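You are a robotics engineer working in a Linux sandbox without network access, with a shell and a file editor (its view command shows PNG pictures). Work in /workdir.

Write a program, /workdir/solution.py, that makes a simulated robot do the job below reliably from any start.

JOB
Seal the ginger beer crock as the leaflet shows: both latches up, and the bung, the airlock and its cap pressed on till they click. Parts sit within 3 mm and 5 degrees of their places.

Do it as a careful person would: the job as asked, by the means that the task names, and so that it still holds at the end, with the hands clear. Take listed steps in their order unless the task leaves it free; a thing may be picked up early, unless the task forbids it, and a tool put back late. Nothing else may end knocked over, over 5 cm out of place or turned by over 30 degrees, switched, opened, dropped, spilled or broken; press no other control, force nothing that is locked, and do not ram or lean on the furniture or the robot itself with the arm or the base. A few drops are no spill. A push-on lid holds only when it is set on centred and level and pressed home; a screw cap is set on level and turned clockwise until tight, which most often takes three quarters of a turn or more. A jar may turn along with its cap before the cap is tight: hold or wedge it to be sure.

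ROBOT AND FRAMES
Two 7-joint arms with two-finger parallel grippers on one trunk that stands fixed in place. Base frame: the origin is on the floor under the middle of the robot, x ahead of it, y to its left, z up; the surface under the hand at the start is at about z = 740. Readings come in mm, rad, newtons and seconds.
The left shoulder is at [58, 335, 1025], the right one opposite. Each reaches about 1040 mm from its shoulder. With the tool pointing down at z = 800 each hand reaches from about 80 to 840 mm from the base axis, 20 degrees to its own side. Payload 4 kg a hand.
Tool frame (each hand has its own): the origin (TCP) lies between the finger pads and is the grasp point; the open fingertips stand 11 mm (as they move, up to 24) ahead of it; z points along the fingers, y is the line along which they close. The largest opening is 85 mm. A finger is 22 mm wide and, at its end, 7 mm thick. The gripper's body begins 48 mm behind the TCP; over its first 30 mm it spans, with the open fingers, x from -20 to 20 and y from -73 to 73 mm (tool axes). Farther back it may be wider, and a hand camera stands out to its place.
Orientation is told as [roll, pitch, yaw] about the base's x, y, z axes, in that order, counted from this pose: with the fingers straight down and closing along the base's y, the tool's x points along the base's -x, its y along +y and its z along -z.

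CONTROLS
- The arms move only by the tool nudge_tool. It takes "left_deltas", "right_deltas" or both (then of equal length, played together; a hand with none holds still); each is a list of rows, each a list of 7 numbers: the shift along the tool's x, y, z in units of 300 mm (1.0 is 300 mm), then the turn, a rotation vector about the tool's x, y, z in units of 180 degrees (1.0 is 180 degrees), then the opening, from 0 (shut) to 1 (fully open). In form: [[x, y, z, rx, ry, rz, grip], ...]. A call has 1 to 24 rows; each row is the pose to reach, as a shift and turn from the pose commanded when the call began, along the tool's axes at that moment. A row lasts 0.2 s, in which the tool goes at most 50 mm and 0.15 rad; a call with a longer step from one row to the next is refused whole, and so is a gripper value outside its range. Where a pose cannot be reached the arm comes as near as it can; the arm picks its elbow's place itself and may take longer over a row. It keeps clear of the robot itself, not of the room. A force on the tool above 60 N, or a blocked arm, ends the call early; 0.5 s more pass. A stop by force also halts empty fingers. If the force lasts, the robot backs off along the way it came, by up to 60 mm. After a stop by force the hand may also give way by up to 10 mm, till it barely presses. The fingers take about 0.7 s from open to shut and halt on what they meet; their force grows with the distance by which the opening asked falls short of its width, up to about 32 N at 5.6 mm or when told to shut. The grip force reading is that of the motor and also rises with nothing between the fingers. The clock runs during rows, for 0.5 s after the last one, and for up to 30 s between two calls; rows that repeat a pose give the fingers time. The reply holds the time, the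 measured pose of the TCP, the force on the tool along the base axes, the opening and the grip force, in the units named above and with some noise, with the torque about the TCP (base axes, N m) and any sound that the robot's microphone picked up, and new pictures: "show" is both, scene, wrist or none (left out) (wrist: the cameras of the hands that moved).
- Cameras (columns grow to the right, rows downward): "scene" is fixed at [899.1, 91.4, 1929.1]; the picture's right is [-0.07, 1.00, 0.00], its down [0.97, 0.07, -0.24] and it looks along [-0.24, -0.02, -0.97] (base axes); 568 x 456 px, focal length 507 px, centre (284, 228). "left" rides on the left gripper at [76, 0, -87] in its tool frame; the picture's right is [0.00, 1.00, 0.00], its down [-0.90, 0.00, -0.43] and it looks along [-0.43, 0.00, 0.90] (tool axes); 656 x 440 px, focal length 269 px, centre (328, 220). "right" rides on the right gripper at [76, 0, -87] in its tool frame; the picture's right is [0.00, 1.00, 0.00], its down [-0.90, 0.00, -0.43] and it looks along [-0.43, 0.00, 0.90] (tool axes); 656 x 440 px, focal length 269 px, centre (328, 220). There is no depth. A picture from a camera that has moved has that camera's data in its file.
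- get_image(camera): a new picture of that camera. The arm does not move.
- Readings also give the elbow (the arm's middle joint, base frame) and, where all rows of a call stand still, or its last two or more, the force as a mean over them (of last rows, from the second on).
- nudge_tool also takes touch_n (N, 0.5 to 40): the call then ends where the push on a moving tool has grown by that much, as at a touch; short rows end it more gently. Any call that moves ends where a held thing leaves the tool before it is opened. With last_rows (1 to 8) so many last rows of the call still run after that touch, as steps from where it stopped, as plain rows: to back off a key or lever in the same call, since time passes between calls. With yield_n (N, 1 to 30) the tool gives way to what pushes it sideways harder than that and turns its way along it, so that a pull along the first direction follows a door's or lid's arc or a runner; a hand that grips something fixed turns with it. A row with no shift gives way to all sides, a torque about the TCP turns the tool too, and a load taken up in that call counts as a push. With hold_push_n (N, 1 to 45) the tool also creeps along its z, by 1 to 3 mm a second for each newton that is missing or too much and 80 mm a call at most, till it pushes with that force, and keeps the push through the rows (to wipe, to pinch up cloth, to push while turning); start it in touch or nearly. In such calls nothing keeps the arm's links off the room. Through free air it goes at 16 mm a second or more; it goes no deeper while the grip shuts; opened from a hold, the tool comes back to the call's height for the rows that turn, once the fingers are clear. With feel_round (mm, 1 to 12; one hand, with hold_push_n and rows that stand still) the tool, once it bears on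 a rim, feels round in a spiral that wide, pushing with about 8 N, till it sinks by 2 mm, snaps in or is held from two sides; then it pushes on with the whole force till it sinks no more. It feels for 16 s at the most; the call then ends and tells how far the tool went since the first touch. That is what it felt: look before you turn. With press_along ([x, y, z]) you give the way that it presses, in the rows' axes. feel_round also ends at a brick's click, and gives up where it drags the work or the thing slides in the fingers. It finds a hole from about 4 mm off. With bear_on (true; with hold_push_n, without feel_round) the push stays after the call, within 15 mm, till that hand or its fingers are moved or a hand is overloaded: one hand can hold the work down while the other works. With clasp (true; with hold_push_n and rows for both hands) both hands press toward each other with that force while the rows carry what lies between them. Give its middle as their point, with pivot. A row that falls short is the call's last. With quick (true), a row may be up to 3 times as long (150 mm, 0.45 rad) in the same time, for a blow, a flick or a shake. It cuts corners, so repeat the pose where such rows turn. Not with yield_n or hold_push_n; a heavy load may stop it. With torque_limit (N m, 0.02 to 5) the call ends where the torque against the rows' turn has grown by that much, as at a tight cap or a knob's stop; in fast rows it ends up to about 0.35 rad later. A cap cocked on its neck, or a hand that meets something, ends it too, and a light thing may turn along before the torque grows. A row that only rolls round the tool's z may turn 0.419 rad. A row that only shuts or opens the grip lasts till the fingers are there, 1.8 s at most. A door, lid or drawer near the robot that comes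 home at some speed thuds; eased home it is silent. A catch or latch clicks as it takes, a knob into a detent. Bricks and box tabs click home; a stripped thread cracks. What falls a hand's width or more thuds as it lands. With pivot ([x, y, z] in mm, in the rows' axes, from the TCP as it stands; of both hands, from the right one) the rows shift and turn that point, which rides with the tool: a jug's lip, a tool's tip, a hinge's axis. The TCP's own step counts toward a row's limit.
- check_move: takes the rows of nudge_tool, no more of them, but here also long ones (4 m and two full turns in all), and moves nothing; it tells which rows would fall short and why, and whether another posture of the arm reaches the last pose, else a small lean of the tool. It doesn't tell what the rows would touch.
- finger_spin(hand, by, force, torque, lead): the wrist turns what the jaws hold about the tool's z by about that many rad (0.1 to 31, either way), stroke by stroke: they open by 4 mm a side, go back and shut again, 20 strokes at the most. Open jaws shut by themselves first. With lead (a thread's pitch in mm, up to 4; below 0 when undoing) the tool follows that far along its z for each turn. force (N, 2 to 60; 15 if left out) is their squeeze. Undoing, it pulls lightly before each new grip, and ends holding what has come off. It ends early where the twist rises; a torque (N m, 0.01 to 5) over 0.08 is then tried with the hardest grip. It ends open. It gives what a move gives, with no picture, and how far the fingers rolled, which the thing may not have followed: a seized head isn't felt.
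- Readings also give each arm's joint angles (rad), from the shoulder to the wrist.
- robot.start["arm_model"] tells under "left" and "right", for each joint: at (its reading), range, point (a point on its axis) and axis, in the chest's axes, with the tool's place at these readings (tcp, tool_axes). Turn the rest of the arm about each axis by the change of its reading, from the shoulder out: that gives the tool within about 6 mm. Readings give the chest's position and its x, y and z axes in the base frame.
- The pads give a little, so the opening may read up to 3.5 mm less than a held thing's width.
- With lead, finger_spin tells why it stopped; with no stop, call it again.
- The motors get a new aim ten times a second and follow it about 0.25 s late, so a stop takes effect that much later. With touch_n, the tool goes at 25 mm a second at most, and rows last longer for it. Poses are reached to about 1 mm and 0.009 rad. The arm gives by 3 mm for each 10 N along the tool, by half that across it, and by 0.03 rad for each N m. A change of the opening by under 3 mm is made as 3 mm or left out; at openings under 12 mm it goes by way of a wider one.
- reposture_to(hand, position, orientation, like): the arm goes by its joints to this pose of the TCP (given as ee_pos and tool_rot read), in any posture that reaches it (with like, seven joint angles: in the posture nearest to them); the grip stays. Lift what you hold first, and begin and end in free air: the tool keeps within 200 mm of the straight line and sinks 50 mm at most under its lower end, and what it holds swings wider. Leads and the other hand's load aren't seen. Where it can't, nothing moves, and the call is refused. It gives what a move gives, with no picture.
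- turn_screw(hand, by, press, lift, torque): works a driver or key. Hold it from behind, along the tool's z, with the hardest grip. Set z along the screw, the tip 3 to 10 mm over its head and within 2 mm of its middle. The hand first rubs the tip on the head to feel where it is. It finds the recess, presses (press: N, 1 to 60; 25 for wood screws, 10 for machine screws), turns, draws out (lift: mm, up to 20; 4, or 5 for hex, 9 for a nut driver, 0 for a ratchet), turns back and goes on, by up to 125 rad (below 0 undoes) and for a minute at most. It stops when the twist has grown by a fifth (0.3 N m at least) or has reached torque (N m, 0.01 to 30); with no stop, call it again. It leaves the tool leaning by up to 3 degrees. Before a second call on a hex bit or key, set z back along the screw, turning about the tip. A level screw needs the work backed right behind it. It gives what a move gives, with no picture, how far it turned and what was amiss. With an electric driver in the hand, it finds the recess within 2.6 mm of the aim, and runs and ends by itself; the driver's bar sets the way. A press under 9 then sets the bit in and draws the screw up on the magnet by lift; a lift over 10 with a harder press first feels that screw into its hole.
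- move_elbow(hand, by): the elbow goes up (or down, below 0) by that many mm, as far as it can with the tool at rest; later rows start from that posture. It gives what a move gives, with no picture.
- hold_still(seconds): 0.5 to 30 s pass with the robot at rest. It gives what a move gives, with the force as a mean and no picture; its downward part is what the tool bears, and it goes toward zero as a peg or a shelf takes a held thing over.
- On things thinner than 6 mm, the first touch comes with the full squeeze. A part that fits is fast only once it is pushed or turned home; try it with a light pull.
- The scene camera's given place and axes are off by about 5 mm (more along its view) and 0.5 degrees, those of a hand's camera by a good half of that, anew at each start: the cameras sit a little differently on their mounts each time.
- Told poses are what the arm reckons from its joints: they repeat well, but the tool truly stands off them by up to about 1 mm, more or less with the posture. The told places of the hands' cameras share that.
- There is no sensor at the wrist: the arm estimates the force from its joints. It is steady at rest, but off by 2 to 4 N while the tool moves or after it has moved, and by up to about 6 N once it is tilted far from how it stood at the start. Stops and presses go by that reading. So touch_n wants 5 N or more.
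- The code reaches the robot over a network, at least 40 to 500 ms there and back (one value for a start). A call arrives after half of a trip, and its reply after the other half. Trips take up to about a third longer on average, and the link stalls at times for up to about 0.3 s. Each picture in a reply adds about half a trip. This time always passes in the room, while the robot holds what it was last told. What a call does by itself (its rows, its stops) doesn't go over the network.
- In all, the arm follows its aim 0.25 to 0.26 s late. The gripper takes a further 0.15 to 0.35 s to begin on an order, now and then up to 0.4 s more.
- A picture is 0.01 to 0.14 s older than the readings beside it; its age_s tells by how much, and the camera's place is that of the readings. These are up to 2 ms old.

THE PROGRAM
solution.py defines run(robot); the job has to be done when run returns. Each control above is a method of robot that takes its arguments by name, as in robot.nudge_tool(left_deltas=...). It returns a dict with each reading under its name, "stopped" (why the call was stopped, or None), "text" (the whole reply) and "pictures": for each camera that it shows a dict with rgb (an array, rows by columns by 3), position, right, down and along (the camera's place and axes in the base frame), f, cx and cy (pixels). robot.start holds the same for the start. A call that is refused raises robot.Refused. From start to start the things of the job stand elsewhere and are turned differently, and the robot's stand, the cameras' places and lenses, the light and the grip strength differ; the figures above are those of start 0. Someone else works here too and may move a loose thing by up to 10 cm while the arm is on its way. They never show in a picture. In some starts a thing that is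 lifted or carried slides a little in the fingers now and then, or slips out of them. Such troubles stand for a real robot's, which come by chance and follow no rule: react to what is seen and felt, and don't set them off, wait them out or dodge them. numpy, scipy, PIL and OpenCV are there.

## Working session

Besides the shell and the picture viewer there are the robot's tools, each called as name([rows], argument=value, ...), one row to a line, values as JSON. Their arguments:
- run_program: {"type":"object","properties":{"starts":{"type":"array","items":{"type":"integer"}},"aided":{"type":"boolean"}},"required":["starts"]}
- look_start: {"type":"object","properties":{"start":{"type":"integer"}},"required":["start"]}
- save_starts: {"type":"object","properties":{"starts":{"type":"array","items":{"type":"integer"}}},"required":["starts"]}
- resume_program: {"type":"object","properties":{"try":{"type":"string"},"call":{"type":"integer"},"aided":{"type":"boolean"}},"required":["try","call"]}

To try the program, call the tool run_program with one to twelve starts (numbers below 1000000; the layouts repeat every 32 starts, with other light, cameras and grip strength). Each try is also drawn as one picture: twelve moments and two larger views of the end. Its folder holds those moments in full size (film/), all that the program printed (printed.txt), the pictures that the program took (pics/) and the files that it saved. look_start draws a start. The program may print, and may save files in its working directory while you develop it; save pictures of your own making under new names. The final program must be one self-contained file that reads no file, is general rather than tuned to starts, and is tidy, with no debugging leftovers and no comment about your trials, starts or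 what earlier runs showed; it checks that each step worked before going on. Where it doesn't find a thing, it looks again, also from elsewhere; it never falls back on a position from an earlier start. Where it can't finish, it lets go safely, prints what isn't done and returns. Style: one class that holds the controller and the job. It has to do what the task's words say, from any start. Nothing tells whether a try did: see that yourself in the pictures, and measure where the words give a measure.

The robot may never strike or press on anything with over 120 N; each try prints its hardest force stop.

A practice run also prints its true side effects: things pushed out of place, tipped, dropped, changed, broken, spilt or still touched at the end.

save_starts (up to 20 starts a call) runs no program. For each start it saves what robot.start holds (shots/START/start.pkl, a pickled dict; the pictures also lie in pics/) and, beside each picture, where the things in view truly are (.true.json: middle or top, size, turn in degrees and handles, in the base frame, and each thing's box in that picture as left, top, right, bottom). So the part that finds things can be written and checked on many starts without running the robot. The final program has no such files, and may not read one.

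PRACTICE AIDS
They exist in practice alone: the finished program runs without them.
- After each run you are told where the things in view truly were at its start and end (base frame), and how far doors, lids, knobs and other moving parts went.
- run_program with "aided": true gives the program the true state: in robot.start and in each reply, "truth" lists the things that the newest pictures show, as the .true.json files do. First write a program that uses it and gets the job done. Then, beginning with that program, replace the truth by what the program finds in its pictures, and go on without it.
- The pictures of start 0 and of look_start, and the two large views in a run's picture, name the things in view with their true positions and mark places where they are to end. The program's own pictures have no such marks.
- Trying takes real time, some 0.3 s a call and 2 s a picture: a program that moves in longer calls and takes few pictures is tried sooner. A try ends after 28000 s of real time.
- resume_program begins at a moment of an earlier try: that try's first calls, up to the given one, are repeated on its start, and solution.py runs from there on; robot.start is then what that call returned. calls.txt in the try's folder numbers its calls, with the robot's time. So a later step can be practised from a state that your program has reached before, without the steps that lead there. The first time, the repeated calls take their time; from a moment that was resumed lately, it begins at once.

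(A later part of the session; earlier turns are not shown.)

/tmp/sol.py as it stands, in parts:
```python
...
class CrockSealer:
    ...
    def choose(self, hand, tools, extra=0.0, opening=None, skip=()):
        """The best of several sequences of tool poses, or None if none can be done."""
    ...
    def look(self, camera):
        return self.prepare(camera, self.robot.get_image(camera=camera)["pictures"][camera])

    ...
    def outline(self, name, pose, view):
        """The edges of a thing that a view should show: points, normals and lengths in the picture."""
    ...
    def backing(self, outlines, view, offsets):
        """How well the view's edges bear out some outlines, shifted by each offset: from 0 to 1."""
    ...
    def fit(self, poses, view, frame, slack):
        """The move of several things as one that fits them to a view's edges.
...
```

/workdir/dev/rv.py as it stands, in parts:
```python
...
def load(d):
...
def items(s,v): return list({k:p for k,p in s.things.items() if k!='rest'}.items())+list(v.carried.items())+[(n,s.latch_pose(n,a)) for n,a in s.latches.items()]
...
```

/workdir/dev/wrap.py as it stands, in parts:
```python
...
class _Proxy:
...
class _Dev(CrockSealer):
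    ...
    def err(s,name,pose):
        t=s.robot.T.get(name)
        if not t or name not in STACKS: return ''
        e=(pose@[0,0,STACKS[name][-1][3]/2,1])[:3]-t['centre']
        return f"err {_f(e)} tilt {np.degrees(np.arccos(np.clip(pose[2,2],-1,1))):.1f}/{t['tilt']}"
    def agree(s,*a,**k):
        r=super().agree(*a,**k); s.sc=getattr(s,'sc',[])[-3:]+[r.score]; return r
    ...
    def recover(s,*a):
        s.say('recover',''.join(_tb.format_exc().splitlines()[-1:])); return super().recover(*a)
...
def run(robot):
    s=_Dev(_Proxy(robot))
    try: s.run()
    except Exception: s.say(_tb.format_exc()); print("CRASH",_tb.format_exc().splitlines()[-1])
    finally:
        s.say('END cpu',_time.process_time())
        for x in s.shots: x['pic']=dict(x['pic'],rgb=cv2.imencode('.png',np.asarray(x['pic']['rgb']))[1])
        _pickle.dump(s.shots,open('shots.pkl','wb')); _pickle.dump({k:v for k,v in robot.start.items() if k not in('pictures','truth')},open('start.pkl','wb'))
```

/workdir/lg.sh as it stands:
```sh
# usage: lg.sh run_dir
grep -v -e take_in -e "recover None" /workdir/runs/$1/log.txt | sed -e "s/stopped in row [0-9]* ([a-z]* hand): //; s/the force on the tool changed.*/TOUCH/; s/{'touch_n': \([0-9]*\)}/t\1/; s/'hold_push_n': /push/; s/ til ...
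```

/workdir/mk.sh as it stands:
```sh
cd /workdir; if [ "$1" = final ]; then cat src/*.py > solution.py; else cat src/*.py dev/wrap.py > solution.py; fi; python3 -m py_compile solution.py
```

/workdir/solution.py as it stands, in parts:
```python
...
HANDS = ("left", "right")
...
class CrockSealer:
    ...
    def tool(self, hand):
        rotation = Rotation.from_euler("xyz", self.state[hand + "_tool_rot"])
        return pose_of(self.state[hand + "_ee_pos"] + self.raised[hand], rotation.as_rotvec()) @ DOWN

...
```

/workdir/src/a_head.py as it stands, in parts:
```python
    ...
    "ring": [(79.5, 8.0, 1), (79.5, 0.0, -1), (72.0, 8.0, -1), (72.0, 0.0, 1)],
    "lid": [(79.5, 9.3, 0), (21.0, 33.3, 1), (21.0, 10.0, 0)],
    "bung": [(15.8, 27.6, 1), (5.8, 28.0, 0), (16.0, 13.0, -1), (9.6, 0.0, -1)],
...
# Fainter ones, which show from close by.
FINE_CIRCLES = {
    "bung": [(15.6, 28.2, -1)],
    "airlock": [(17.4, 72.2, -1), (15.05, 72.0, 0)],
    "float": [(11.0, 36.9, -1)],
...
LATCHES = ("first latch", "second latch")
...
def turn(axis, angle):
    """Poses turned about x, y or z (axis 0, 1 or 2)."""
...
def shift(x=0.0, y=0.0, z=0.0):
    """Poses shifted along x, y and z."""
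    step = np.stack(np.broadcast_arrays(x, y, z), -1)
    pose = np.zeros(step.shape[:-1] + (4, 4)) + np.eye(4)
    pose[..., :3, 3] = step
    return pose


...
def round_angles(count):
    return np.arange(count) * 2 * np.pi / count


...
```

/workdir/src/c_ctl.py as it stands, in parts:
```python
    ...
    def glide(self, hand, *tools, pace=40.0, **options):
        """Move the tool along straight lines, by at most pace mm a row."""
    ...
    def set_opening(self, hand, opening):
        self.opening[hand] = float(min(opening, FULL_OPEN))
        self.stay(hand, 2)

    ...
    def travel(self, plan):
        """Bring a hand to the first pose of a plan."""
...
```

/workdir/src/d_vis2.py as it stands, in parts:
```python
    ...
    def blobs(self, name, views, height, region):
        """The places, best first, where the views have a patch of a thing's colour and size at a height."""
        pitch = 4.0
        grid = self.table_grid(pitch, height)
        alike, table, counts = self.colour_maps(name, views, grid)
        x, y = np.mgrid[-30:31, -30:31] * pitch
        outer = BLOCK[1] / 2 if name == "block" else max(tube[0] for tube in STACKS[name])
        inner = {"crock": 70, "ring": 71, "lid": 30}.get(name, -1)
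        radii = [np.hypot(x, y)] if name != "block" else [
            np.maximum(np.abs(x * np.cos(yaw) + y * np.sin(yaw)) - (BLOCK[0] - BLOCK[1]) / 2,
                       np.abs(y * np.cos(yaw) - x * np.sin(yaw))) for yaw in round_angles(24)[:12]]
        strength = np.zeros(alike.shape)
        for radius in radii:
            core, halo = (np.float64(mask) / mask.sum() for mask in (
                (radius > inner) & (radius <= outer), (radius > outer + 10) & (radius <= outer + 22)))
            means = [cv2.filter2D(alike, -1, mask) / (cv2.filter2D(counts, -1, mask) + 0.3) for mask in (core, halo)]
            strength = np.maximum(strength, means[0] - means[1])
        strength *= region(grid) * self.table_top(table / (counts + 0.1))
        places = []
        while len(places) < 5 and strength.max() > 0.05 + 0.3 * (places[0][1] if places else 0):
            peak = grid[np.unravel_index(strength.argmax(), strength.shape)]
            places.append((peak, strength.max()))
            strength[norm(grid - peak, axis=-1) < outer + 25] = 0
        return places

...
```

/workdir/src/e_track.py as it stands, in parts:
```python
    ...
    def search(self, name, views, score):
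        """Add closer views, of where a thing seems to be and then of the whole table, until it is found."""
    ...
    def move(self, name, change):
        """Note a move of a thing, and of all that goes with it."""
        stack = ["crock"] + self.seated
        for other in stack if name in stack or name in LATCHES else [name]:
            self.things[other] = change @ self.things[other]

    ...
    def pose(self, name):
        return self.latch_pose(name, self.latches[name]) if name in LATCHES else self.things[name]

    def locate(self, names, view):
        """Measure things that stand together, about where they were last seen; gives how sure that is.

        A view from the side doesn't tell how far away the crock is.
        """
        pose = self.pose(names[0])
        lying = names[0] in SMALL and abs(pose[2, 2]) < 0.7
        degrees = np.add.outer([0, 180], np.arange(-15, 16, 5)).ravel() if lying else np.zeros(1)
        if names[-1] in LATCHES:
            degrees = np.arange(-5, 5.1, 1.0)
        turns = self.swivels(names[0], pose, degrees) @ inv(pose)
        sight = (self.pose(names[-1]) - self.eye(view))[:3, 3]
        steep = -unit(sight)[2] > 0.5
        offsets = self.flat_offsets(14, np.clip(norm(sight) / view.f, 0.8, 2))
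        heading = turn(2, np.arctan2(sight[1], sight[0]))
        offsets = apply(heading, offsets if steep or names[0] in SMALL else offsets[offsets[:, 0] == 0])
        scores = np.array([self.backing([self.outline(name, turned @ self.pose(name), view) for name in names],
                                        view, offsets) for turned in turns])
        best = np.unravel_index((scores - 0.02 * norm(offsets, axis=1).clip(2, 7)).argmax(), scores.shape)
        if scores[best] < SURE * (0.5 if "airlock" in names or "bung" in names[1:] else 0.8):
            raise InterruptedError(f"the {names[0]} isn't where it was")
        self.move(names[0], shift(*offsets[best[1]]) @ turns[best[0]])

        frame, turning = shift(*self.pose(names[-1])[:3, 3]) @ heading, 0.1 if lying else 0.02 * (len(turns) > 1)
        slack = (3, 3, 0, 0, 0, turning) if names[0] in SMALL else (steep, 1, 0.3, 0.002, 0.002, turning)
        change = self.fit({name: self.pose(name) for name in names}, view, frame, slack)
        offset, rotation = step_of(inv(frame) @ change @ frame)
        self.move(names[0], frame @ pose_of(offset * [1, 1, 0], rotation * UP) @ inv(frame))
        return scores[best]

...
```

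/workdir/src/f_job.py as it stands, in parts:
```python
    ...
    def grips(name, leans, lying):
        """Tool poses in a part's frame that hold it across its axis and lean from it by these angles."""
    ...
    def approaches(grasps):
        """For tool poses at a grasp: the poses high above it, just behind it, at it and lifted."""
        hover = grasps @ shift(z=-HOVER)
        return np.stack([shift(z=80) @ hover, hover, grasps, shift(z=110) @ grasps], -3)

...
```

```bash
cd /workdir; sh lg.sh 020_start15 | awk '/===== airlock/,/===== cap/'
```

```text
[136 t229] ===== airlock cpu 32
[136 t229] pick airlock right cost 7.1 lean 90 open 85.0
[140 t238] #44 locate airlock 0.68 716.5 -170.8 757.5 err -0.5 0.1 0.5 tilt 90.0/90
[142 t240] #45 locate airlock 0.72 716.1 -170.3 757.5 err -0.9 0.3 0.5 tilt 90.0/90
[144 t244]    r t12 [680.3, -176.6, 762.9] F [0, 2, 2] w 84.8  
[146 t246] #46 hold airlock 0.74 d -0.0 0.0 0.0 w 71.7 err 0.1 0.3 -0.5 tilt 90.0/89 true 0.3 -0.2 7.1
[149 t250] #47 hold airlock 0.66 d -0.0 -0.0 0.0 w 71.7 err -0.3 -0.3 0.1 tilt 90.0/89 true 0.5 0.3 7.9
[152 t255] #48 hold airlock 0.70 d -0.0 0.0 0.5 w 71.7 err 0.5 -0.0 -0.8 tilt 90.0/89 true 0.7 -0.3 7.4
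[154 t260]    r t6 [506.9, 128.9, 764.6] F [0, 2, 4] w 71.7  TOUCH
[155 t262]    r {push2} [506.8, 129.0, 765.5] F [0, 2, 2] w 71.7  
[158 t265] #49 locate airlock 0.75 529.4 154.2 757.5 err -1.0 -0.7 0.5 tilt 90.0/91
[158 t265] pick airlock left cost 5.3 lean 58 open 57
[163 t279] #50 locate airlock 0.41 533.0 158.0 757.5 err 3.2 2.6 0.5 tilt 90.0/91
[165 t280] #51 locate airlock 0.47 533.6 159.3 757.5 err 4.0 3.8 0.5 tilt 90.0/91
[167 t284]    l t12 [502.4, 114.8, 768.5] F [-2, 0, 2] w 57.7  
[169 t286] #52 hold airlock 0.51 d 0.5 0.0 -1.0 w 33.6 err 2.3 3.1 1.1 tilt 90.0/90 true -5.2 0.1 16.9
[172 t289] #53 hold airlock 0.48 d 0.5 -0.0 0.0 w 33.6 err 2.5 3.2 0.6 tilt 90.0/90 true -4.8 0.2 16.5
[175 t297] #54 hold airlock 0.55 d -0.0 0.0 -0.0 w 33.6 err -0.1 0.8 -2.3 tilt 0.2/0 true -6.2 -0.3 17.5
[175 t297] #54 locate lid bung 0.68 516.4 -136.8 852.0 err 1.4 0.2 -0.0
[178 t300] #55 hold airlock 0.42 d 0.0 0.0 0.0 w 33.6 err -0.0 0.9 -1.9 tilt 0.1/0 true -6.5 -0.3 17.7
[178 t300] #55 locate lid bung 0.75 515.9 -140.6 852.0 err 0.9 -3.6 -0.0
[180 t304]    l t7 [518.7, -130.3, 950.0] F [0, 0, 2] w 33.6  TOUCH
[181 t306]    l {push15} [518.8, -130.6, 949.7] F [-2, 3, 15] w 33.6  
[182 t308]    l {push22} [518.7, -130.9, 949.5] F [-2, 2, 22] w 33.6  
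[183 t310]    l {push29} [519.1, -131.8, 949.2] F [-3, 2, 29] w 33.6  
[184 t313]    l {push36} [519.0, -132.5, 949.0] F [-2, 4, 36] w 33.6  
[185 t315]    l {push2} [518.9, -131.0, 950.0] F [0, 0, 2] w 33.6  
[186 t315] #56 hold airlock 0.44 d 0.0 0.0 0.0 w 33.6 err 0.1 0.6 -2.6 tilt 0.1/0 true -6.0 -0.1 17.2
[187 t315] #57 locate lid bung 0.68 516.7 -137.2 852.0 err 1.7 -0.2 -0.0
[194 t332] #58 locate lid bung 0.91 514.7 -137.0 852.0 err -0.3 0.0 -0.0
[196 t337]    r t7 [514.5, -137.2, 977.5] F [2, 3, 1] w 26.3  
[197 t339]    r {push15} [514.4, -137.0, 941.7] F [1, 2, 2] w 26.3  
[198 t342]    r {push22} [515.2, -135.3, 922.5] F [-4, 1, 20] w 29.7  
[199 t344]    r {push29} [515.2, -135.7, 922.6] F [-5, -1, 30] w 27.7  
[200 t347]    r {push36} [515.3, -135.7, 922.5] F [-7, -1, 36] w 28.3  
[201 t348]    r {push2} [515.1, -136.2, 923.7] F [0, 2, 1] w 25.5  the held thing left the tool; the commanded pose is now the
[204 t352] #59 confirm airlock 0.33 err -141.3 -71.0 157.0 tilt 0.0/91
[204 t352] ===== float cpu 38
[204 t352] pick float right cost 3.5 lean 0 open 45
[207 t357] #60 locate float 0.77 559.4 -325.3 769.0 err -0.6 -0.3 0.5
[209 t359] #61 locate float 0.81 559.5 -325.4 769.0 err -0.5 -0.4 0.5
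[211 t362]    r t12 [559.3, -325.1, 816.1] F [0, 1, 1] w 45.1  
[213 t364] #62 hold float 0.56 d 0.0 0.0 0.5 w 22.7 err -0.5 0.0 -1.0 true 0.5 0.0 29.2
[216 t367] #63 hold float 0.52 d 0.6 -0.0 -0.0 w 22.7 err -0.6 0.0 -0.4 tilt 2.0/0 true 0.6 0.0 29.8
[219 t371] #64 hold float 0.52 d 0.0 -0.0 0.0 w 22.7 err -0.6 -0.3 -1.2 tilt 0.2/2 true 0.6 -0.2 29.0
[219 t371] #64 locate lid airlock 0.69 514.7 -136.9 852.0 err -1.3 0.1 -0.0
[222 t373] #65 hold float 0.56 d 0.0 0.0 0.5 w 22.7 err -0.5 -0.7 -1.1 tilt 0.2/2 true 0.6 -0.6 29.6
[222 t373] #65 locate lid airlock 0.66 515.0 -136.9 852.0 err -1.0 0.1 -0.0
[224 t377]    r t7 [516.2, -136.6, 975.2] F [1, 1, 2] w 22.7  
[225 t377] #66 locate lid airlock 0.63 514.7 -137.0 852.0 err -1.3 0.0 -0.0
[229 t382] #67 confirm float 0.77 err -1.3 0.0 6.5
[229 t382] ===== cap cpu 40
```

```bash
cd /workdir; python3 -m dev.zm 020_start15 178,130,478,430 54 55 56 57 raw 54 55 56 57
```

```text
(no output)
```

View /workdir/m.png

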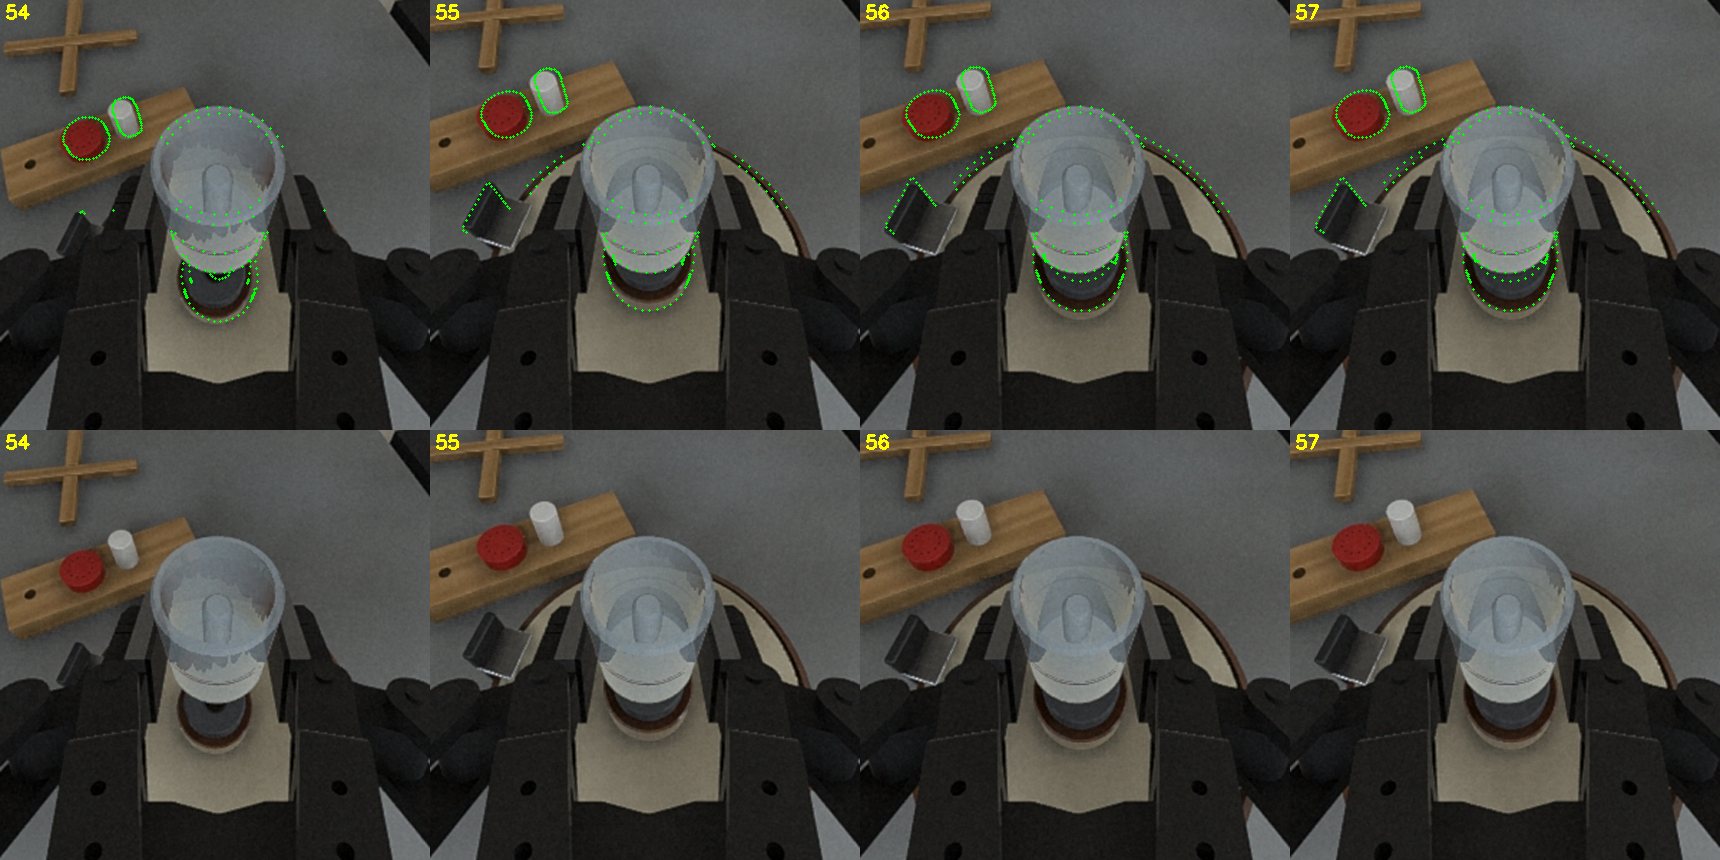

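```bash
cd /workdir; cat t16.py; cat dev/vt.py | head -50; cat > t24.py <<'E'
from dev.rv import *
for d in sys.argv[1:]:
    start,S=load(d)
    for i in (len(S)-1,len(S)-2,len(S)-3):
        s,v=at(start,S,i); o=[]
        for n in ('crock','lid'):
            p=s.things[n]; f=s.agree(n,[p],[v],1.5); p=s.fit({n:f.pose},v,f.pose,(2,2,0,0,0,0))@f.pose; o.append(p[:2,3])
        print(d,i,np.round(o[1]-o[0],1),np.subtract(S[i]['T']['lid']['centre'],S[i]['T']['crock']['centre'])[:2])
E
python3 t24.py 020_start22 019_start8 020_start12 020_start21
```

```text
from dev.rv import *
import re,ast
A={}; rng=np.random.default_rng(1)
for st in (19,6,10,2,7,9,13,14):
    start,S=load(f'018_start{st}')
    for l in open(f'runs/018_start{st}/log.txt'):
        k=re.search(r'#(\d+) locate (\[.*?\]) (\S+) .* err (\S+) (\S+)',l)
        if not k or st==13 and k[1] in('20','21'): continue
        i=int(k[1]); names=ast.literal_eval(k[2]); s,v=at(start,S,i)
        if 'latch' in names[0]: names=names[1:]+names[:1]
        n=names[0]; err=lambda:(mid(n,s.things[n])-S[i]['T'][n]['centre'])[:2]
        s.move(n,m.shift(*(rng.normal(0,1.5,2)-err())))
        try: sc=s.locate(names,v)
        except InterruptedError as e: print(st,i,e); continue
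        if np.hypot(*err())>3.3: print(st,i,names,err(),f'{sc:.2f}')
        A.setdefault(' '.join(names).replace('first','').replace('second',''),[]).append([*err(),float(k[4]),float(k[5]),sc])
for n,a in A.items():
    a=np.array(a); e=np.hypot(a[:,:4:2],a[:,1::2]); print(n,len(a),'rms new/old',np.sqrt((e**2).mean(0)),'max',e.max(0),'minscore',a[:,4].min().round(2))
from dev.data import *
import cv2
np.set_printoptions(precision=2,suppress=True,linewidth=160)
class Rb: pass
def make(m,start):
    r=Rb(); r.start=start; return m.CrockSealer(r)
def mkview(s,shot):
    s.state=shot['rep']; v=s.prepare(shot['cam'],shot['pic']); v.rgb=shot['pic']['rgb']; v.tag=shot['tag']; return v
def draw(s,v,items,k=1,mask=True,col=(0,255,0)):
    im=cv2.resize(np.ascontiguousarray(v.rgb),None,fx=k,fy=k,interpolation=cv2.INTER_CUBIC)
    if mask:
        f=cv2.resize(v.free,None,fx=k,fy=k,interpolation=cv2.INTER_NEAREST); e=(cv2.dilate(f,np.ones((3,3)))!=f); im[e]=(255,0,255)
    for n,p in items:
        o=s.outline(n,p,v)
        for u in (s.project(v,o.points)+.5)*k-.5: cv2.circle(im,(int(round(u[0]*16)),int(round(u[1]*16))),16 if k>1 else 8,col,-1,cv2.LINE_AA,4)
    return im
020_start22 71 [0.1 1.1] [ 1. -3.]
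020_start22 70 [ 1.4 -2.6] [ 1. -3.]
020_start22 69 [1.  1.2] [ 1. -3.]
019_start8 86 [-2.3 -0.1] [-3.  0.]
019_start8 85 [-2.2 -0.2] [-2.  0.]
019_start8 84 [-2.2 -0.1] [-2.  0.]
020_start12 88 [-1.3 -1.2] [-2. -1.]
020_start12 87 [-1.4 -1.2] [-2. -1.]
020_start12 86 [1.4 1.7] [-2. -1.]
020_start21 71 [1.6 0.2] [2. 0.]
020_start21 70 [1.8 0.1] [2. 0.]
020_start21 69 [1.8 0.1] [2. 0.]
```

```bash
cd /workdir; python3 -m dev.rv 020_start26 raw 16 17 18 19 20 21
```

```text
(no output)
```

View /workdir/m.png

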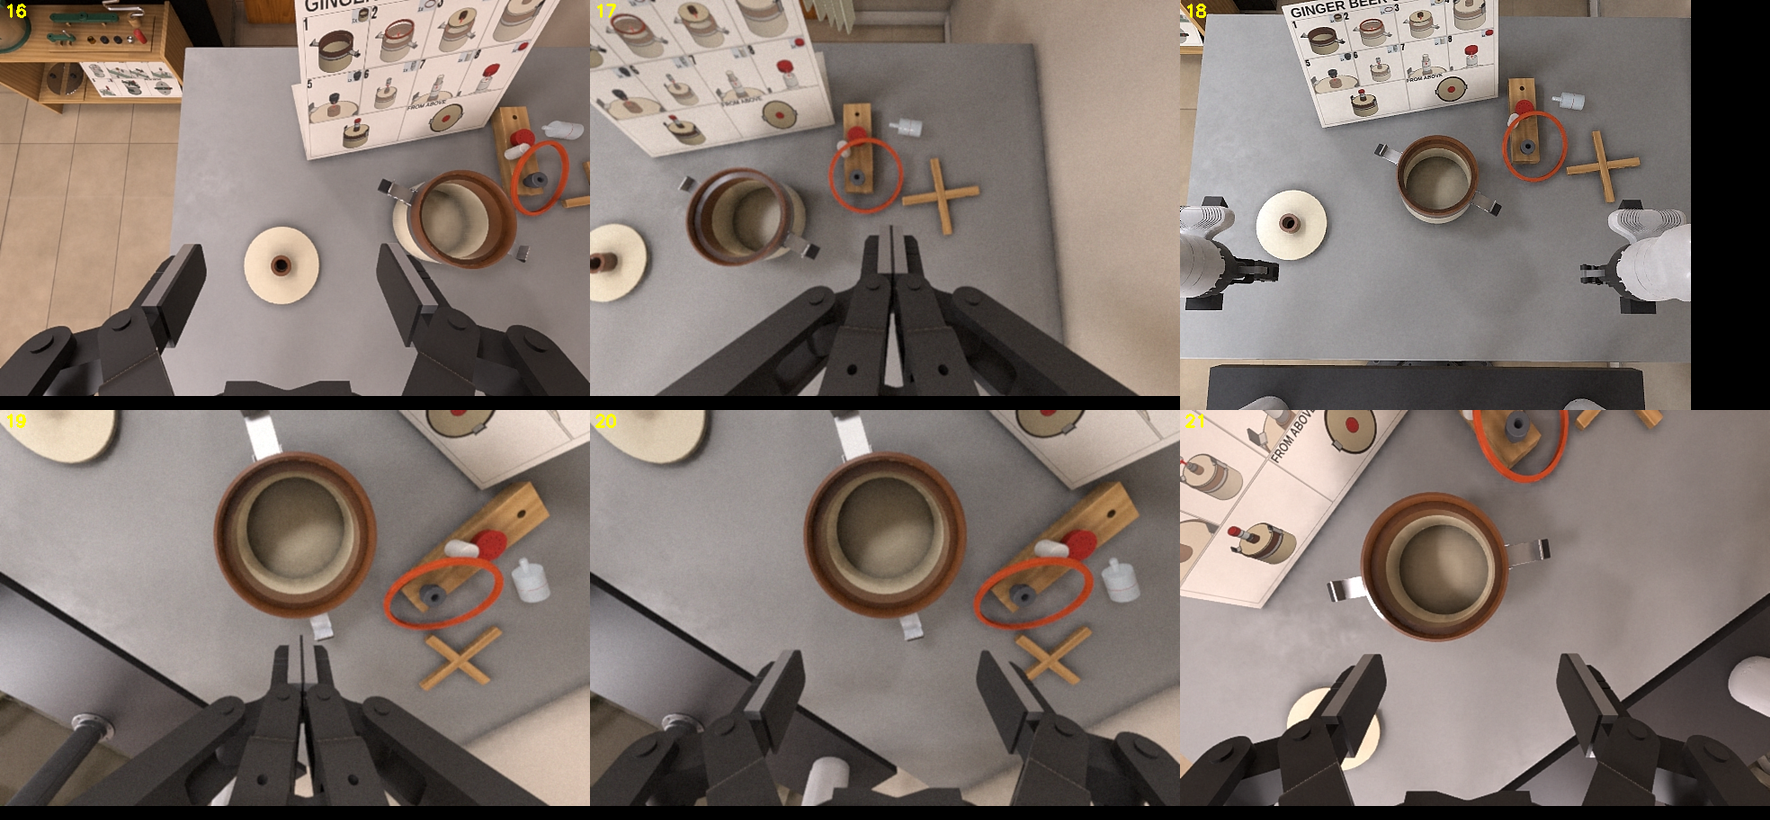

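```bash
cd /workdir; python3 - <<'E'
s=open('dev/wrap.py').read()
s=s.replace('''    s=_Dev(_Proxy(robot))
    try: s.run()
''','''    p=_Proxy(robot)
    if _CFG.get('resume'):
        d,i=_CFG['resume']; d='/workdir/runs/'+d; p.start={**_pickle.load(open(d+'/start.pkl','rb')),**{k:v for k,v in robot.start.items() if k!='arm_model'}}
    s=_Dev(p)
    if _CFG.get('resume'):
        x=_pickle.load(open(d+'/shots.pkl','rb'))[i]; vars(s).update(x['snap']); p.T={**x['T'],**p.T}; s.aim={h:s.tool(h) for h in HANDS}
        if isinstance(s.fallen,set): s.fallen={n:np.array(p.T[n]['centre'])+30 for n in s.fallen}
        global STEPS
        STEPS=STEPS[STEPS.index(_CFG['step']):]
        if _CFG.get('recover'): s.recover(STEPS[0])
    try: exec(_CFG['do'],dict(globals(),s=s,p=p)) if 'do' in _CFG else s.run()
''')
open('dev/wrap.py','w').write(s)
open('mk.sh','w').write('''cd /workdir; if [ "$1" = final ]; then cat src/*.py > solution.py; else (cat src/*.py dev/wrap.py; echo "_CFG=dict($1)") > solution.py; fi; python3 -m py_compile solution.py
''')
E
sh lg.sh 020_start24 | grep -A3 "===== bung" | head -3;  sh lg.sh 020_start24 | grep -B3 "===== bung"; sh lg.sh 020_start22 | awk '/===== airlock/,/===== float/' | tail -12
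```

```text
[92 t167] ===== bung cpu 24
[92 t167] pick bung right cost 3.7 lean 0 open 54
[95 t172] #31 locate bung 0.82 571.0 -249.9 769.0 err -0.0 -0.9 0.0
[86 t153] #30 locate lid crock second latch 0.91 611.6 -69.2 852.0 err -2.4 -0.2 -0.0
[88 t157]    r t12 [569.7, -200.5, 831.6] F [0, -1, -1] w 48.0  
[90 t162]    r  [581.6, -166.4, 884.9] F [-3, -10, -4] w 26.0 ['heard: click'] 
[92 t167] ===== bung cpu 24
[164 t298] #52 hold airlock 0.56 d -0.0 0.0 -0.5 w 34.0 err 1.5 0.5 0.9 tilt 90.0/91 true -7.3 0.0 18.4
[167 t302] #53 hold airlock 0.54 d 0.0 -0.0 0.0 w 33.5 err 1.6 0.4 1.2 tilt 89.9/91 true -7.0 0.1 18.5
[174 t318] #54 hold airlock 0.65 d 1.0 0.0 1.0 w 33.5 err 0.2 -1.4 -2.8 tilt 0.2/1 true -6.5 0.2 16.7
[174 t318] #54 locate lid bung 0.70 688.1 -152.1 852.0 err 1.1 -4.1 -0.0
[177 t322] #55 hold airlock 0.59 d 0.0 -0.0 -0.0 w 33.5 err 0.1 -0.9 -1.9 tilt 0.2/1 true -7.0 0.1 17.6
[177 t322] #55 locate lid bung 0.80 688.1 -152.1 852.0 err 1.1 -4.1 -0.0
[179 t326]    l t7 [687.7, -138.6, 948.6] F [-1, 1, 0] w 33.5  TOUCH
[180 t328]    l {push15} [688.0, -138.2, 948.1] F [-6, 6, 14] w 33.5  
[181 t331]    l {push22} [688.3, -138.2, 929.4] F [-6, 9, 20] w 33.5 ['heard: snap'] 
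[182 t334]    l {push2} [687.8, -139.1, 929.8] F [1, 0, 0] w 33.5  
[186 t339] #56 confirm airlock 0.76 err 0.1 -2.1 -0.0 tilt 0.0/1
[186 t339] ===== float cpu 36
```

```bash
cd /workdir; cat > dev/exp1.py <<'E'
s.latches={n:0.0 for n in LATCHES}
h='right'
g=s.grips('lid',np.zeros(1),False)
plan=s.choose(h,s.approaches(s.things['lid']@turn(2,round_angles(24))@g),opening=64,skip=('lid',))
s.set_opening(h,64); s.travel(plan); s.glide(h,plan.tools[1]); s.glide(h,plan.tools[2],pace=5,touch_n=12); s.set_opening(h,0)
home=s.aim[h]
for k,a in enumerate(np.radians([0,180,45,225,90,270,135,315,20,200,110,290])):
    for r in (6,):
        s.glide(h,shift(r*np.cos(a),r*np.sin(a))@home,pace=2); v=s.look(h); s.look('scene'); F=s.state[h+'_force']
        print(int(np.degrees(a)),np.subtract(p.T['lid']['centre'],p.T['crock']['centre'])[:2],np.subtract(p.T['ring']['centre'],p.T['crock']['centre'])[:2],p.T['crock']['centre'][:2],np.round(F))
s.set_opening(h,64); s.glide(h,plan.tools[0])
E
sh mk.sh "resume=('020_start24',31),step='bung',do=open('/workdir/dev/exp1.py').read()"
```

```text
(no output)
```

resume_program(try="runs/020_start24", call=92, aided=true)

```text
start 24: the program ran to its end; ended at 214 s after 43 calls; force stops 0; side effects: none; picture: runs/021_start24/film.png
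truly, at the start (base frame, mm): stoneware crock middle [613.0, -69.0, 799.0], turned 72.0 degrees; sealing ring middle [790.0, -504.0, 756.0], turned -86.0 degrees; crock lid middle [586.0, 165.0, 757.0], turned -174.0 degrees; airlock float middle [618.0, -265.0, 787.0], turned -108.0 degrees; rubber bung middle [571.0, -249.0, 783.0], turned -108.0 degrees; airlock middle [832.0, -224.0, 757.0], turned -144.0 degrees; airlock cap middle [661.0, -279.0, 776.0], turned -108.0 degrees; left crock latch middle [574.0, -187.0, 821.0], turned to 100.0 degrees (shut 0.0, open 100.0); right crock latch middle [652.0, 50.0, 821.0], turned to 100.0 degrees (shut 0.0, open 100.0); wooden parts block middle [642.0, -273.0, 754.0], turned -108.0 degrees
truly, at the end (base frame, mm): stoneware crock middle [612.0, -69.0, 799.0], turned 72.0 degrees; sealing ring middle [610.0, -70.0, 848.0], turned -22.0 degrees; crock lid middle [612.0, -71.0, 869.0], turned 168.0 degrees; airlock float middle [618.0, -265.0, 787.0], turned -108.0 degrees; rubber bung middle [571.0, -249.0, 783.0], turned -108.0 degrees; airlock middle [832.0, -224.0, 757.0], turned -144.0 degrees; airlock cap middle [661.0, -279.0, 776.0], turned -108.0 degrees; left crock latch middle [584.0, -153.0, 859.0], turned to 0.0 degrees (shut 0.0, open 100.0); right crock latch middle [639.0, 15.0, 859.0], turned to 0.0 degrees (shut 0.0, open 100.0); wooden parts block middle [642.0, -273.0, 754.0], turned -108.0 degrees; leaflet middle [994.0, -78.0, 873.0], turned -90.0 degrees
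truly, parts that move: left crock latch turns from 0 (shut) to 100 (open) degrees: 100 at the start, -0 to 100 on the way, 0 at the end; right crock latch turns from 0 (shut) to 100 (open) degrees: 100 at the start, -0 to 100 on the way, 0 at the end
0 [1. 0.] [-2. -1.] [613.0, -68.0] [-6. -2.  1.]
180 [-1. -1.] [-1.  0.] [612.0, -69.0] [10.  1. -1.]
45 [1. 2.] [-1.  0.] [612.0, -69.0] [-6. -6.  2.]
225 [-1. -1.] [-1.  0.] [612.0, -69.0] [ 8.  5. -0.]
90 [-1.  2.] [-1.  0.] [612.0, -69.0] [-1. -6.  1.]
270 [-1. -1.] [-1.  0.] [612.0, -69.0] [ 3.  5. -1.]
135 [-2.  0.] [-1.  0.] [612.0, -69.0] [ 7. -4.  0.]
315 [ 1. -1.] [-1.  0.] [612.0, -69.0] [-2.  1. -1.]
20 [2. 0.] [-1.  0.] [612.0, -69.0] [-7. -4.  1.]
200 [-2. -1.] [-2. -1.] [612.0, -69.0] [10.  3. -1.]
110 [-1.  2.] [-2. -1.] [612.0, -69.0] [ 2. -6.  0.]
290 [-1. -2.] [-2. -1.] [612.0, -69.0] [-1.  3. -1.]
```

```bash
cd /workdir; cat > t16.py <<'E'
from dev.rv import *
import re
A={}; rng=np.random.default_rng(1)
for d in sorted(sum((glob.glob('runs/'+a) for a in sys.argv[1:]),[])):
    d=d[5:]
    if d in('020_start26',): continue
    start,S=load(d)
    for l in open(f'runs/{d}/log.txt'):
        k=re.search(r'#(\d+) locate (lid|lid bung|lid airlock) (\d\S+) .* err (\S+) (\S+)',l)
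        if not k or d=='020_start15' and int(k[1])>58 or float(k[3])==0: continue
        i=int(k[1]); names=k[2].split(); s,v=at(start,S,i)
        if 'lid' not in s.seated or not any(s.held.values()): continue
        n='lid'; err=lambda:(mid(n,s.things[n])-S[i]['T'][n]['centre'])[:2]
        s.move(n,m.shift(*(rng.normal(0,1,2)-err())))
        try: sc=s.locate(names,v)
        except InterruptedError as e: print(d,i,e); continue
        if np.hypot(*err())>2.8: print(d,i,names,err(),f'{sc:.2f}')
        A.setdefault(k[2],[]).append([*err(),float(k[4]),float(k[5]),sc])
for n,a in A.items():
    a=np.array(a); e=np.hypot(a[:,:4:2],a[:,1::2]); print(n,len(a),'rms new/old',np.sqrt((e**2).mean(0)),'max',e.max(0),'minscore',a[:,4].min().round(2))
E
export OMP_NUM_THREADS=1; sh mk.sh; python3 t16.py '019*' '020*'; python3 - <<'E'
from dev.ed import *
rep('''        scores = np.array([self.backing([self.outline(name, turned @ self.pose(name), view) for name in names],
''','''        seen = dict.fromkeys(names + ["crock"] * (names[0] in self.seated))
        scores = np.array([self.backing([self.outline(name, turned @ self.pose(name), view) for name in seen],
''')
E
sh mk.sh; echo; python3 t16.py '019*' '020*'; python3 - <<'E'
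from dev.ed import *
rep('''FINE_CIRCLES = {
''','''FINE_CIRCLES = {
    "lid": [(20.8, 33.7, -1)],
''')
E
sh mk.sh; echo; python3 t16.py '019*' '020*'
```

```text
019_start1 60 ['lid', 'bung'] [ 3.27 -0.06] 0.50
019_start6 49 ['lid', 'bung'] [-2.14  4.46] 0.60
020_start15 55 ['lid', 'bung'] [ 0.78 -3.27] 0.74
020_start21 54 ['lid', 'bung'] [ 2.18 -2.33] 0.62
020_start22 54 ['lid', 'bung'] [ 1.16 -4.11] 0.71
lid 38 rms new/old [1.07 1.06] max [1.95 2.  ] minscore 0.8
lid bung 39 rms new/old [2.06 2.68] max [4.94 5.32] minscore 0.5
lid airlock 82 rms new/old [1.25 1.25] max [2.23 2.28] minscore 0.7

020_start21 54 ['lid', 'bung'] [ 2.18 -2.33] 0.66
020_start22 54 ['lid', 'bung'] [ 1.08 -4.18] 0.70
lid 38 rms new/old [1.07 1.06] max [1.98 2.  ] minscore 0.72
lid bung 39 rms new/old [1.88 2.68] max [4.32 5.32] minscore 0.53
lid airlock 82 rms new/old [1.26 1.25] max [2.23 2.28] minscore 0.68

020_start21 54 ['lid', 'bung'] [ 2.18 -2.33] 0.66
020_start22 54 ['lid', 'bung'] [ 1.08 -4.18] 0.70
lid 38 rms new/old [1.06 1.06] max [1.98 2.  ] minscore 0.71
lid bung 39 rms new/old [1.88 2.68] max [4.32 5.32] minscore 0.53
lid airlock 82 rms new/old [1.26 1.25] max [2.23 2.28] minscore 0.68
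```

```bash
cd /workdir; python3 -m dev.zm 020_start22 128,100,528,440 54 55 020_start21 54 55 raw 020_start22 54 55 020_start21 54 55; sh lg.sh 020_start21 | grep -e "#5[45]" -A2 | head
```

```text
[175 t300] #54 hold airlock 0.64 d 1.0 0.0 -1.0 w 33.5 err -0.8 -0.3 -1.8 tilt 0.1/1 true -6.9 -0.7 16.9
[175 t300] #54 locate lid bung 0.63 625.3 13.5 852.0 err 2.3 -2.5 -0.0
[178 t303] #55 hold airlock 0.62 d 0.0 0.0 -0.5 w 33.5 err -0.3 -0.7 -0.9 tilt 0.0/1 true -8.1 -0.5 16.4
[178 t303] #55 locate lid bung 0.74 626.3 12.5 852.0 err 3.3 -3.5 -0.0
[180 t306]    l t7 [621.2, 21.0, 950.4] F [-2, 0, 2] w 33.5  TOUCH
[181 t313]    l {push8, 'feel_round': 5} [617.1, 23.9, 929.6] F [-1, 0, 2] w 33.5  it sank and bears again, or is held from two sides; the comm
```

View /workdir/m.png

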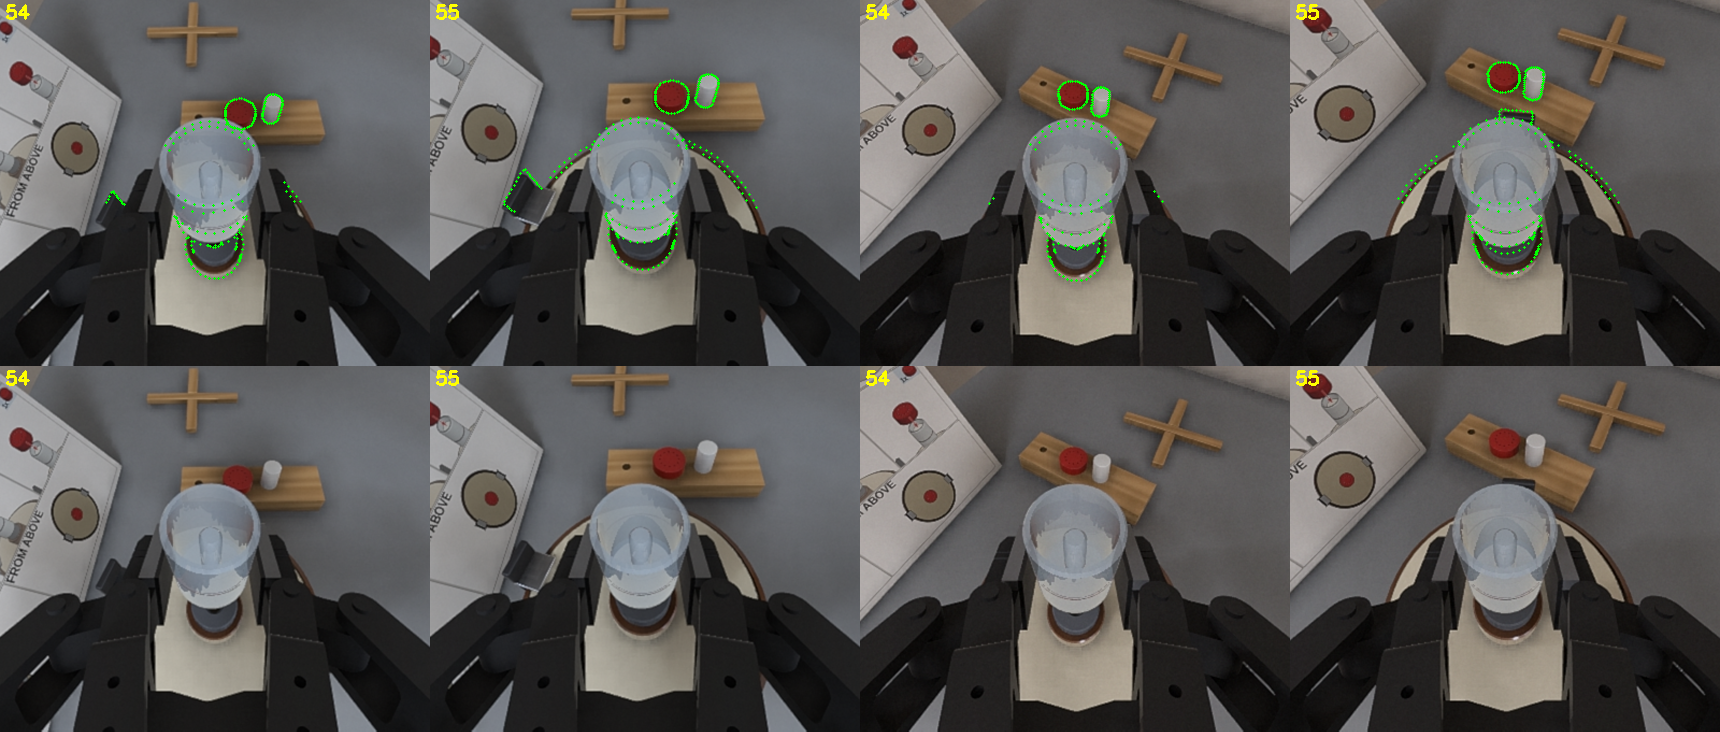

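```bash
cd /workdir; export OMP_NUM_THREADS=1; python3 - <<'E'
from dev.ed import *
rep('''    "lid": [(20.8, 33.7, -1)],
''','')
rep('(21.0, 33.3, 1), (21.0, 10.0, 0)]','(21.0, 33.3, 1), (20.8, 33.7, -1), (21.0, 10.0, 0)]')
E
sh mk.sh; python3 t16.py '019*' '020*'; sed -i 's/if np.hypot(\*err())>2.8/if np.hypot(*err())>2.5/' t16.py;  python3 - <<'E'
from dev.ed import *
rep('0.02 * norm(offsets, axis=1).clip(2, 7)','0.035 * norm(offsets, axis=1).clip(1.5, 6)')
E
sh mk.sh; echo; python3 t16.py '019*' '020*'
```

```text
020_start22 54 ['lid', 'bung'] [ 0.96 -3.88] 0.76
lid 38 rms new/old [1.06 1.06] max [2. 2.] minscore 0.71
lid bung 39 rms new/old [1.75 2.68] max [3.99 5.32] minscore 0.55
lid airlock 82 rms new/old [1.24 1.25] max [2.22 2.28] minscore 0.69

020_start22 54 ['lid', 'bung'] [ 0.96 -3.88] 0.76
lid 38 rms new/old [1.06 1.06] max [2. 2.] minscore 0.7
lid bung 39 rms new/old [1.74 2.68] max [3.99 5.32] minscore 0.55
lid airlock 82 rms new/old [1.23 1.25] max [2.22 2.28] minscore 0.67
```

```bash
cd /workdir; export OMP_NUM_THREADS=1; sed -e "s/        if np.hypot(\*err())>2.5.*/        if names[-1]=='bung': print(d,i,err(),f'{sc:.2f}',[(round(o.share,2),int(o.lengths.sum())) for o in (s.outline(q,s.things[q],v) for q in ('crock','lid','bung'))],(-m.unit((s.things['bung']-s.eye(v))[:3,3])[2]).round(2))/" t16.py > t25.py; python3 t25.py '019*' '020*' | sed 's/np.float64//g'
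```

```text
019_start0 54 [1.7  1.61] 0.86 [((0.32), 348), ((0.61), 450), ((0.11), 5)] 1.0
019_start0 55 [1.7  1.36] 0.83 [((0.28), 350), ((0.55), 494), ((0.0), 0)] 1.0
019_start1 60 [ 0.46 -0.44] 0.58 [((0.05), 51), ((0.36), 222), ((0.25), 24)] 0.98
019_start1 61 [ 0.39 -0.25] 0.79 [((0.12), 148), ((0.42), 318), ((0.25), 31)] 0.98
019_start16 55 [0.6  2.22] 0.63 [((0.03), 35), ((0.09), 95), ((0.78), 179)] 0.89
019_start16 56 [0.67 2.35] 0.55 [((0.01), 6), ((0.27), 268), ((0.64), 214)] 0.85
019_start3 74 [0.22 1.11] 0.67 [((0.0), 5), ((0.2), 157), ((0.78), 165)] 0.91
019_start3 75 [1.03 1.36] 0.62 [((0.0), 0), ((0.32), 286), ((0.49), 151)] 0.91
019_start4 75 [0.52 0.35] 0.71 [((0.0), 0), ((0.41), 297), ((0.72), 133)] 0.96
019_start4 76 [0.86 0.22] 0.66 [((0.02), 26), ((0.36), 287), ((0.45), 137)] 0.93
019_start5 51 [ 0.17 -0.95] 0.67 [((0.0), 0), ((0.34), 283), ((0.78), 162)] 0.94
019_start5 52 [ 0.33 -0.63] 0.69 [((0.0), 0), ((0.37), 331), ((0.53), 169)] 0.91
019_start6 49 [-1.49  1.66] 0.66 [((0.04), 40), ((0.37), 224), ((0.44), 59)] 0.98
019_start6 50 [-1.47  1.71] 0.73 [((0.12), 139), ((0.43), 309), ((0.25), 29)] 0.98
019_start8 70 [0.38 0.55] 0.71 [((0.0), 0), ((0.39), 274), ((0.68), 123)] 0.96
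019_start8 71 [-0.16  0.32] 0.66 [((0.02), 20), ((0.36), 296), ((0.47), 144)] 0.94
020_start11 48 [ 2.06 -0.34] 0.77 [((0.0), 5), ((0.17), 140), ((0.78), 164)] 0.92
020_start11 49 [ 2.24 -1.05] 0.65 [((0.0), 0), ((0.35), 334), ((0.53), 167)] 0.9
020_start12 71 [ 0.39 -0.84] 0.62 [((0.0), 0), ((0.38), 275), ((0.68), 121)] 0.96
020_start12 72 [ 1.08 -1.67] 0.65 [((0.02), 20), ((0.35), 292), ((0.4), 124)] 0.93
020_start15 54 [1.38 0.  ] 0.71 [((0.01), 11), ((0.35), 202), ((0.45), 61)] 0.98
020_start15 55 [1.63 0.02] 0.74 [((0.1), 118), ((0.41), 310), ((0.21), 17)] 0.97
020_start15 57 [ 1.67 -0.19] 0.75 [((0.11), 136), ((0.42), 334), ((0.37), 102)] 0.97
020_start17 54 [1.96 0.43] 0.66 [((0.02), 16), ((0.35), 201), ((0.38), 46)] 0.98
020_start17 55 [ 0.44 -1.21] 0.72 [((0.08), 100), ((0.4), 295), ((0.23), 26)] 0.97
020_start18 48 [-1.53  1.47] 0.86 [((0.31), 329), ((0.53), 393), ((0.0), 0)] 1.0
020_start18 49 [-1.12  0.91] 0.80 [((0.24), 277), ((0.5), 411), ((0.0), 0)] 1.0
020_start21 54 [ 1.46 -0.99] 0.72 [((0.03), 29), ((0.34), 196), ((0.36), 45)] 0.98
020_start21 55 [ 0.83 -0.65] 0.76 [((0.11), 132), ((0.41), 321), ((0.36), 94)] 0.98
020_start22 54 [ 0.96 -3.88] 0.76 [((0.03), 34), ((0.35), 211), ((0.23), 21)] 0.98
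020_start22 55 [ 1.13 -1.58] 0.78 [((0.12), 146), ((0.42), 323), ((0.22), 21)] 0.98
020_start23 61 [-0.85 -0.5 ] 0.69 [((0.0), 0), ((0.4), 275), ((0.7), 123)] 0.95
020_start23 62 [-1.39 -0.95] 0.65 [((0.01), 6), ((0.36), 276), ((0.33), 52)] 0.93
020_start24 42 [ 1.8  -0.86] 0.65 [((0.03), 33), ((0.36), 207), ((0.34), 39)] 0.98
020_start24 43 [ 1.19 -0.38] 0.76 [((0.12), 141), ((0.42), 313), ((0.22), 21)] 0.97
020_start25 53 [-0.52  0.46] 0.70 [((0.02), 17), ((0.33), 194), ((0.32), 38)] 0.98
020_start25 54 [-1.02  0.92] 0.78 [((0.16), 191), ((0.44), 339), ((0.11), 25)] 0.98
020_start27 48 [-1.6   1.43] 0.74 [((0.03), 28), ((0.34), 189), ((0.28), 27)] 0.98
020_start27 49 [-1.35  1.36] 0.78 [((0.13), 147), ((0.42), 312), ((0.23), 25)] 0.98
lid 38 rms new/old [1.06 1.06] max [2. 2.] minscore 0.7
lid bung 39 rms new/old [1.74 2.68] max [3.99 5.32] minscore 0.55
lid airlock 82 rms new/old [1.23 1.25] max [2.22 2.28] minscore 0.67
```

```bash
cd /workdir; export OMP_NUM_THREADS=1; cat > t26.py <<'E'
from dev.rv import *
start,S=load('020_start22')
s,v=at(start,S,54); T=S[54]['T']['lid']['centre']
s.move('lid',m.shift(*(T-mid('lid',s.things['lid']))[:2]))
print([ (y,round(float(s.backing([s.outline(n,s.things[n],v) for n in('lid','bung','crock')],v,np.array([[1,y,0.]]))[0]),2)) for y in np.arange(-6,3,.5)])
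s.locate(['lid','bung'],v); th=s.things; print(mid('lid',th['lid'])-T)
s,v=at(start,S,55); s.things=th; s.locate(['lid','bung'],v); print(mid('lid',s.things['lid'])-T)
print([ (y,round(float(s.backing([s.outline(n,s.things[n],v) for n in('lid','bung','crock')],v,np.array([[0,y,0.]]))[0]),2)) for y in np.arange(-4,5,.5)])
E
python3 t26.py | sed 's/np.float64//g'
```

```text
[((-6.0), 0.64), ((-5.5), 0.66), ((-5.0), 0.66), ((-4.5), 0.66), ((-4.0), 0.69), ((-3.5), 0.74), ((-3.0), 0.75), ((-2.5), 0.71), ((-2.0), 0.69), ((-1.5), 0.69), ((-1.0), 0.66), ((-0.5), 0.58), ((0.0), 0.5), ((0.5), 0.49), ((1.0), 0.47), ((1.5), 0.42), ((2.0), 0.38), ((2.5), 0.38)]
[ 0.66 -1.76 -0.  ]
[ 0.91 -1.5  -0.  ]
[((-4.0), 0.6), ((-3.5), 0.59), ((-3.0), 0.58), ((-2.5), 0.6), ((-2.0), 0.67), ((-1.5), 0.73), ((-1.0), 0.76), ((-0.5), 0.8), ((0.0), 0.82), ((0.5), 0.8), ((1.0), 0.73), ((1.5), 0.66), ((2.0), 0.65), ((2.5), 0.66), ((3.0), 0.62), ((3.5), 0.55), ((4.0), 0.49), ((4.5), 0.49)]
```

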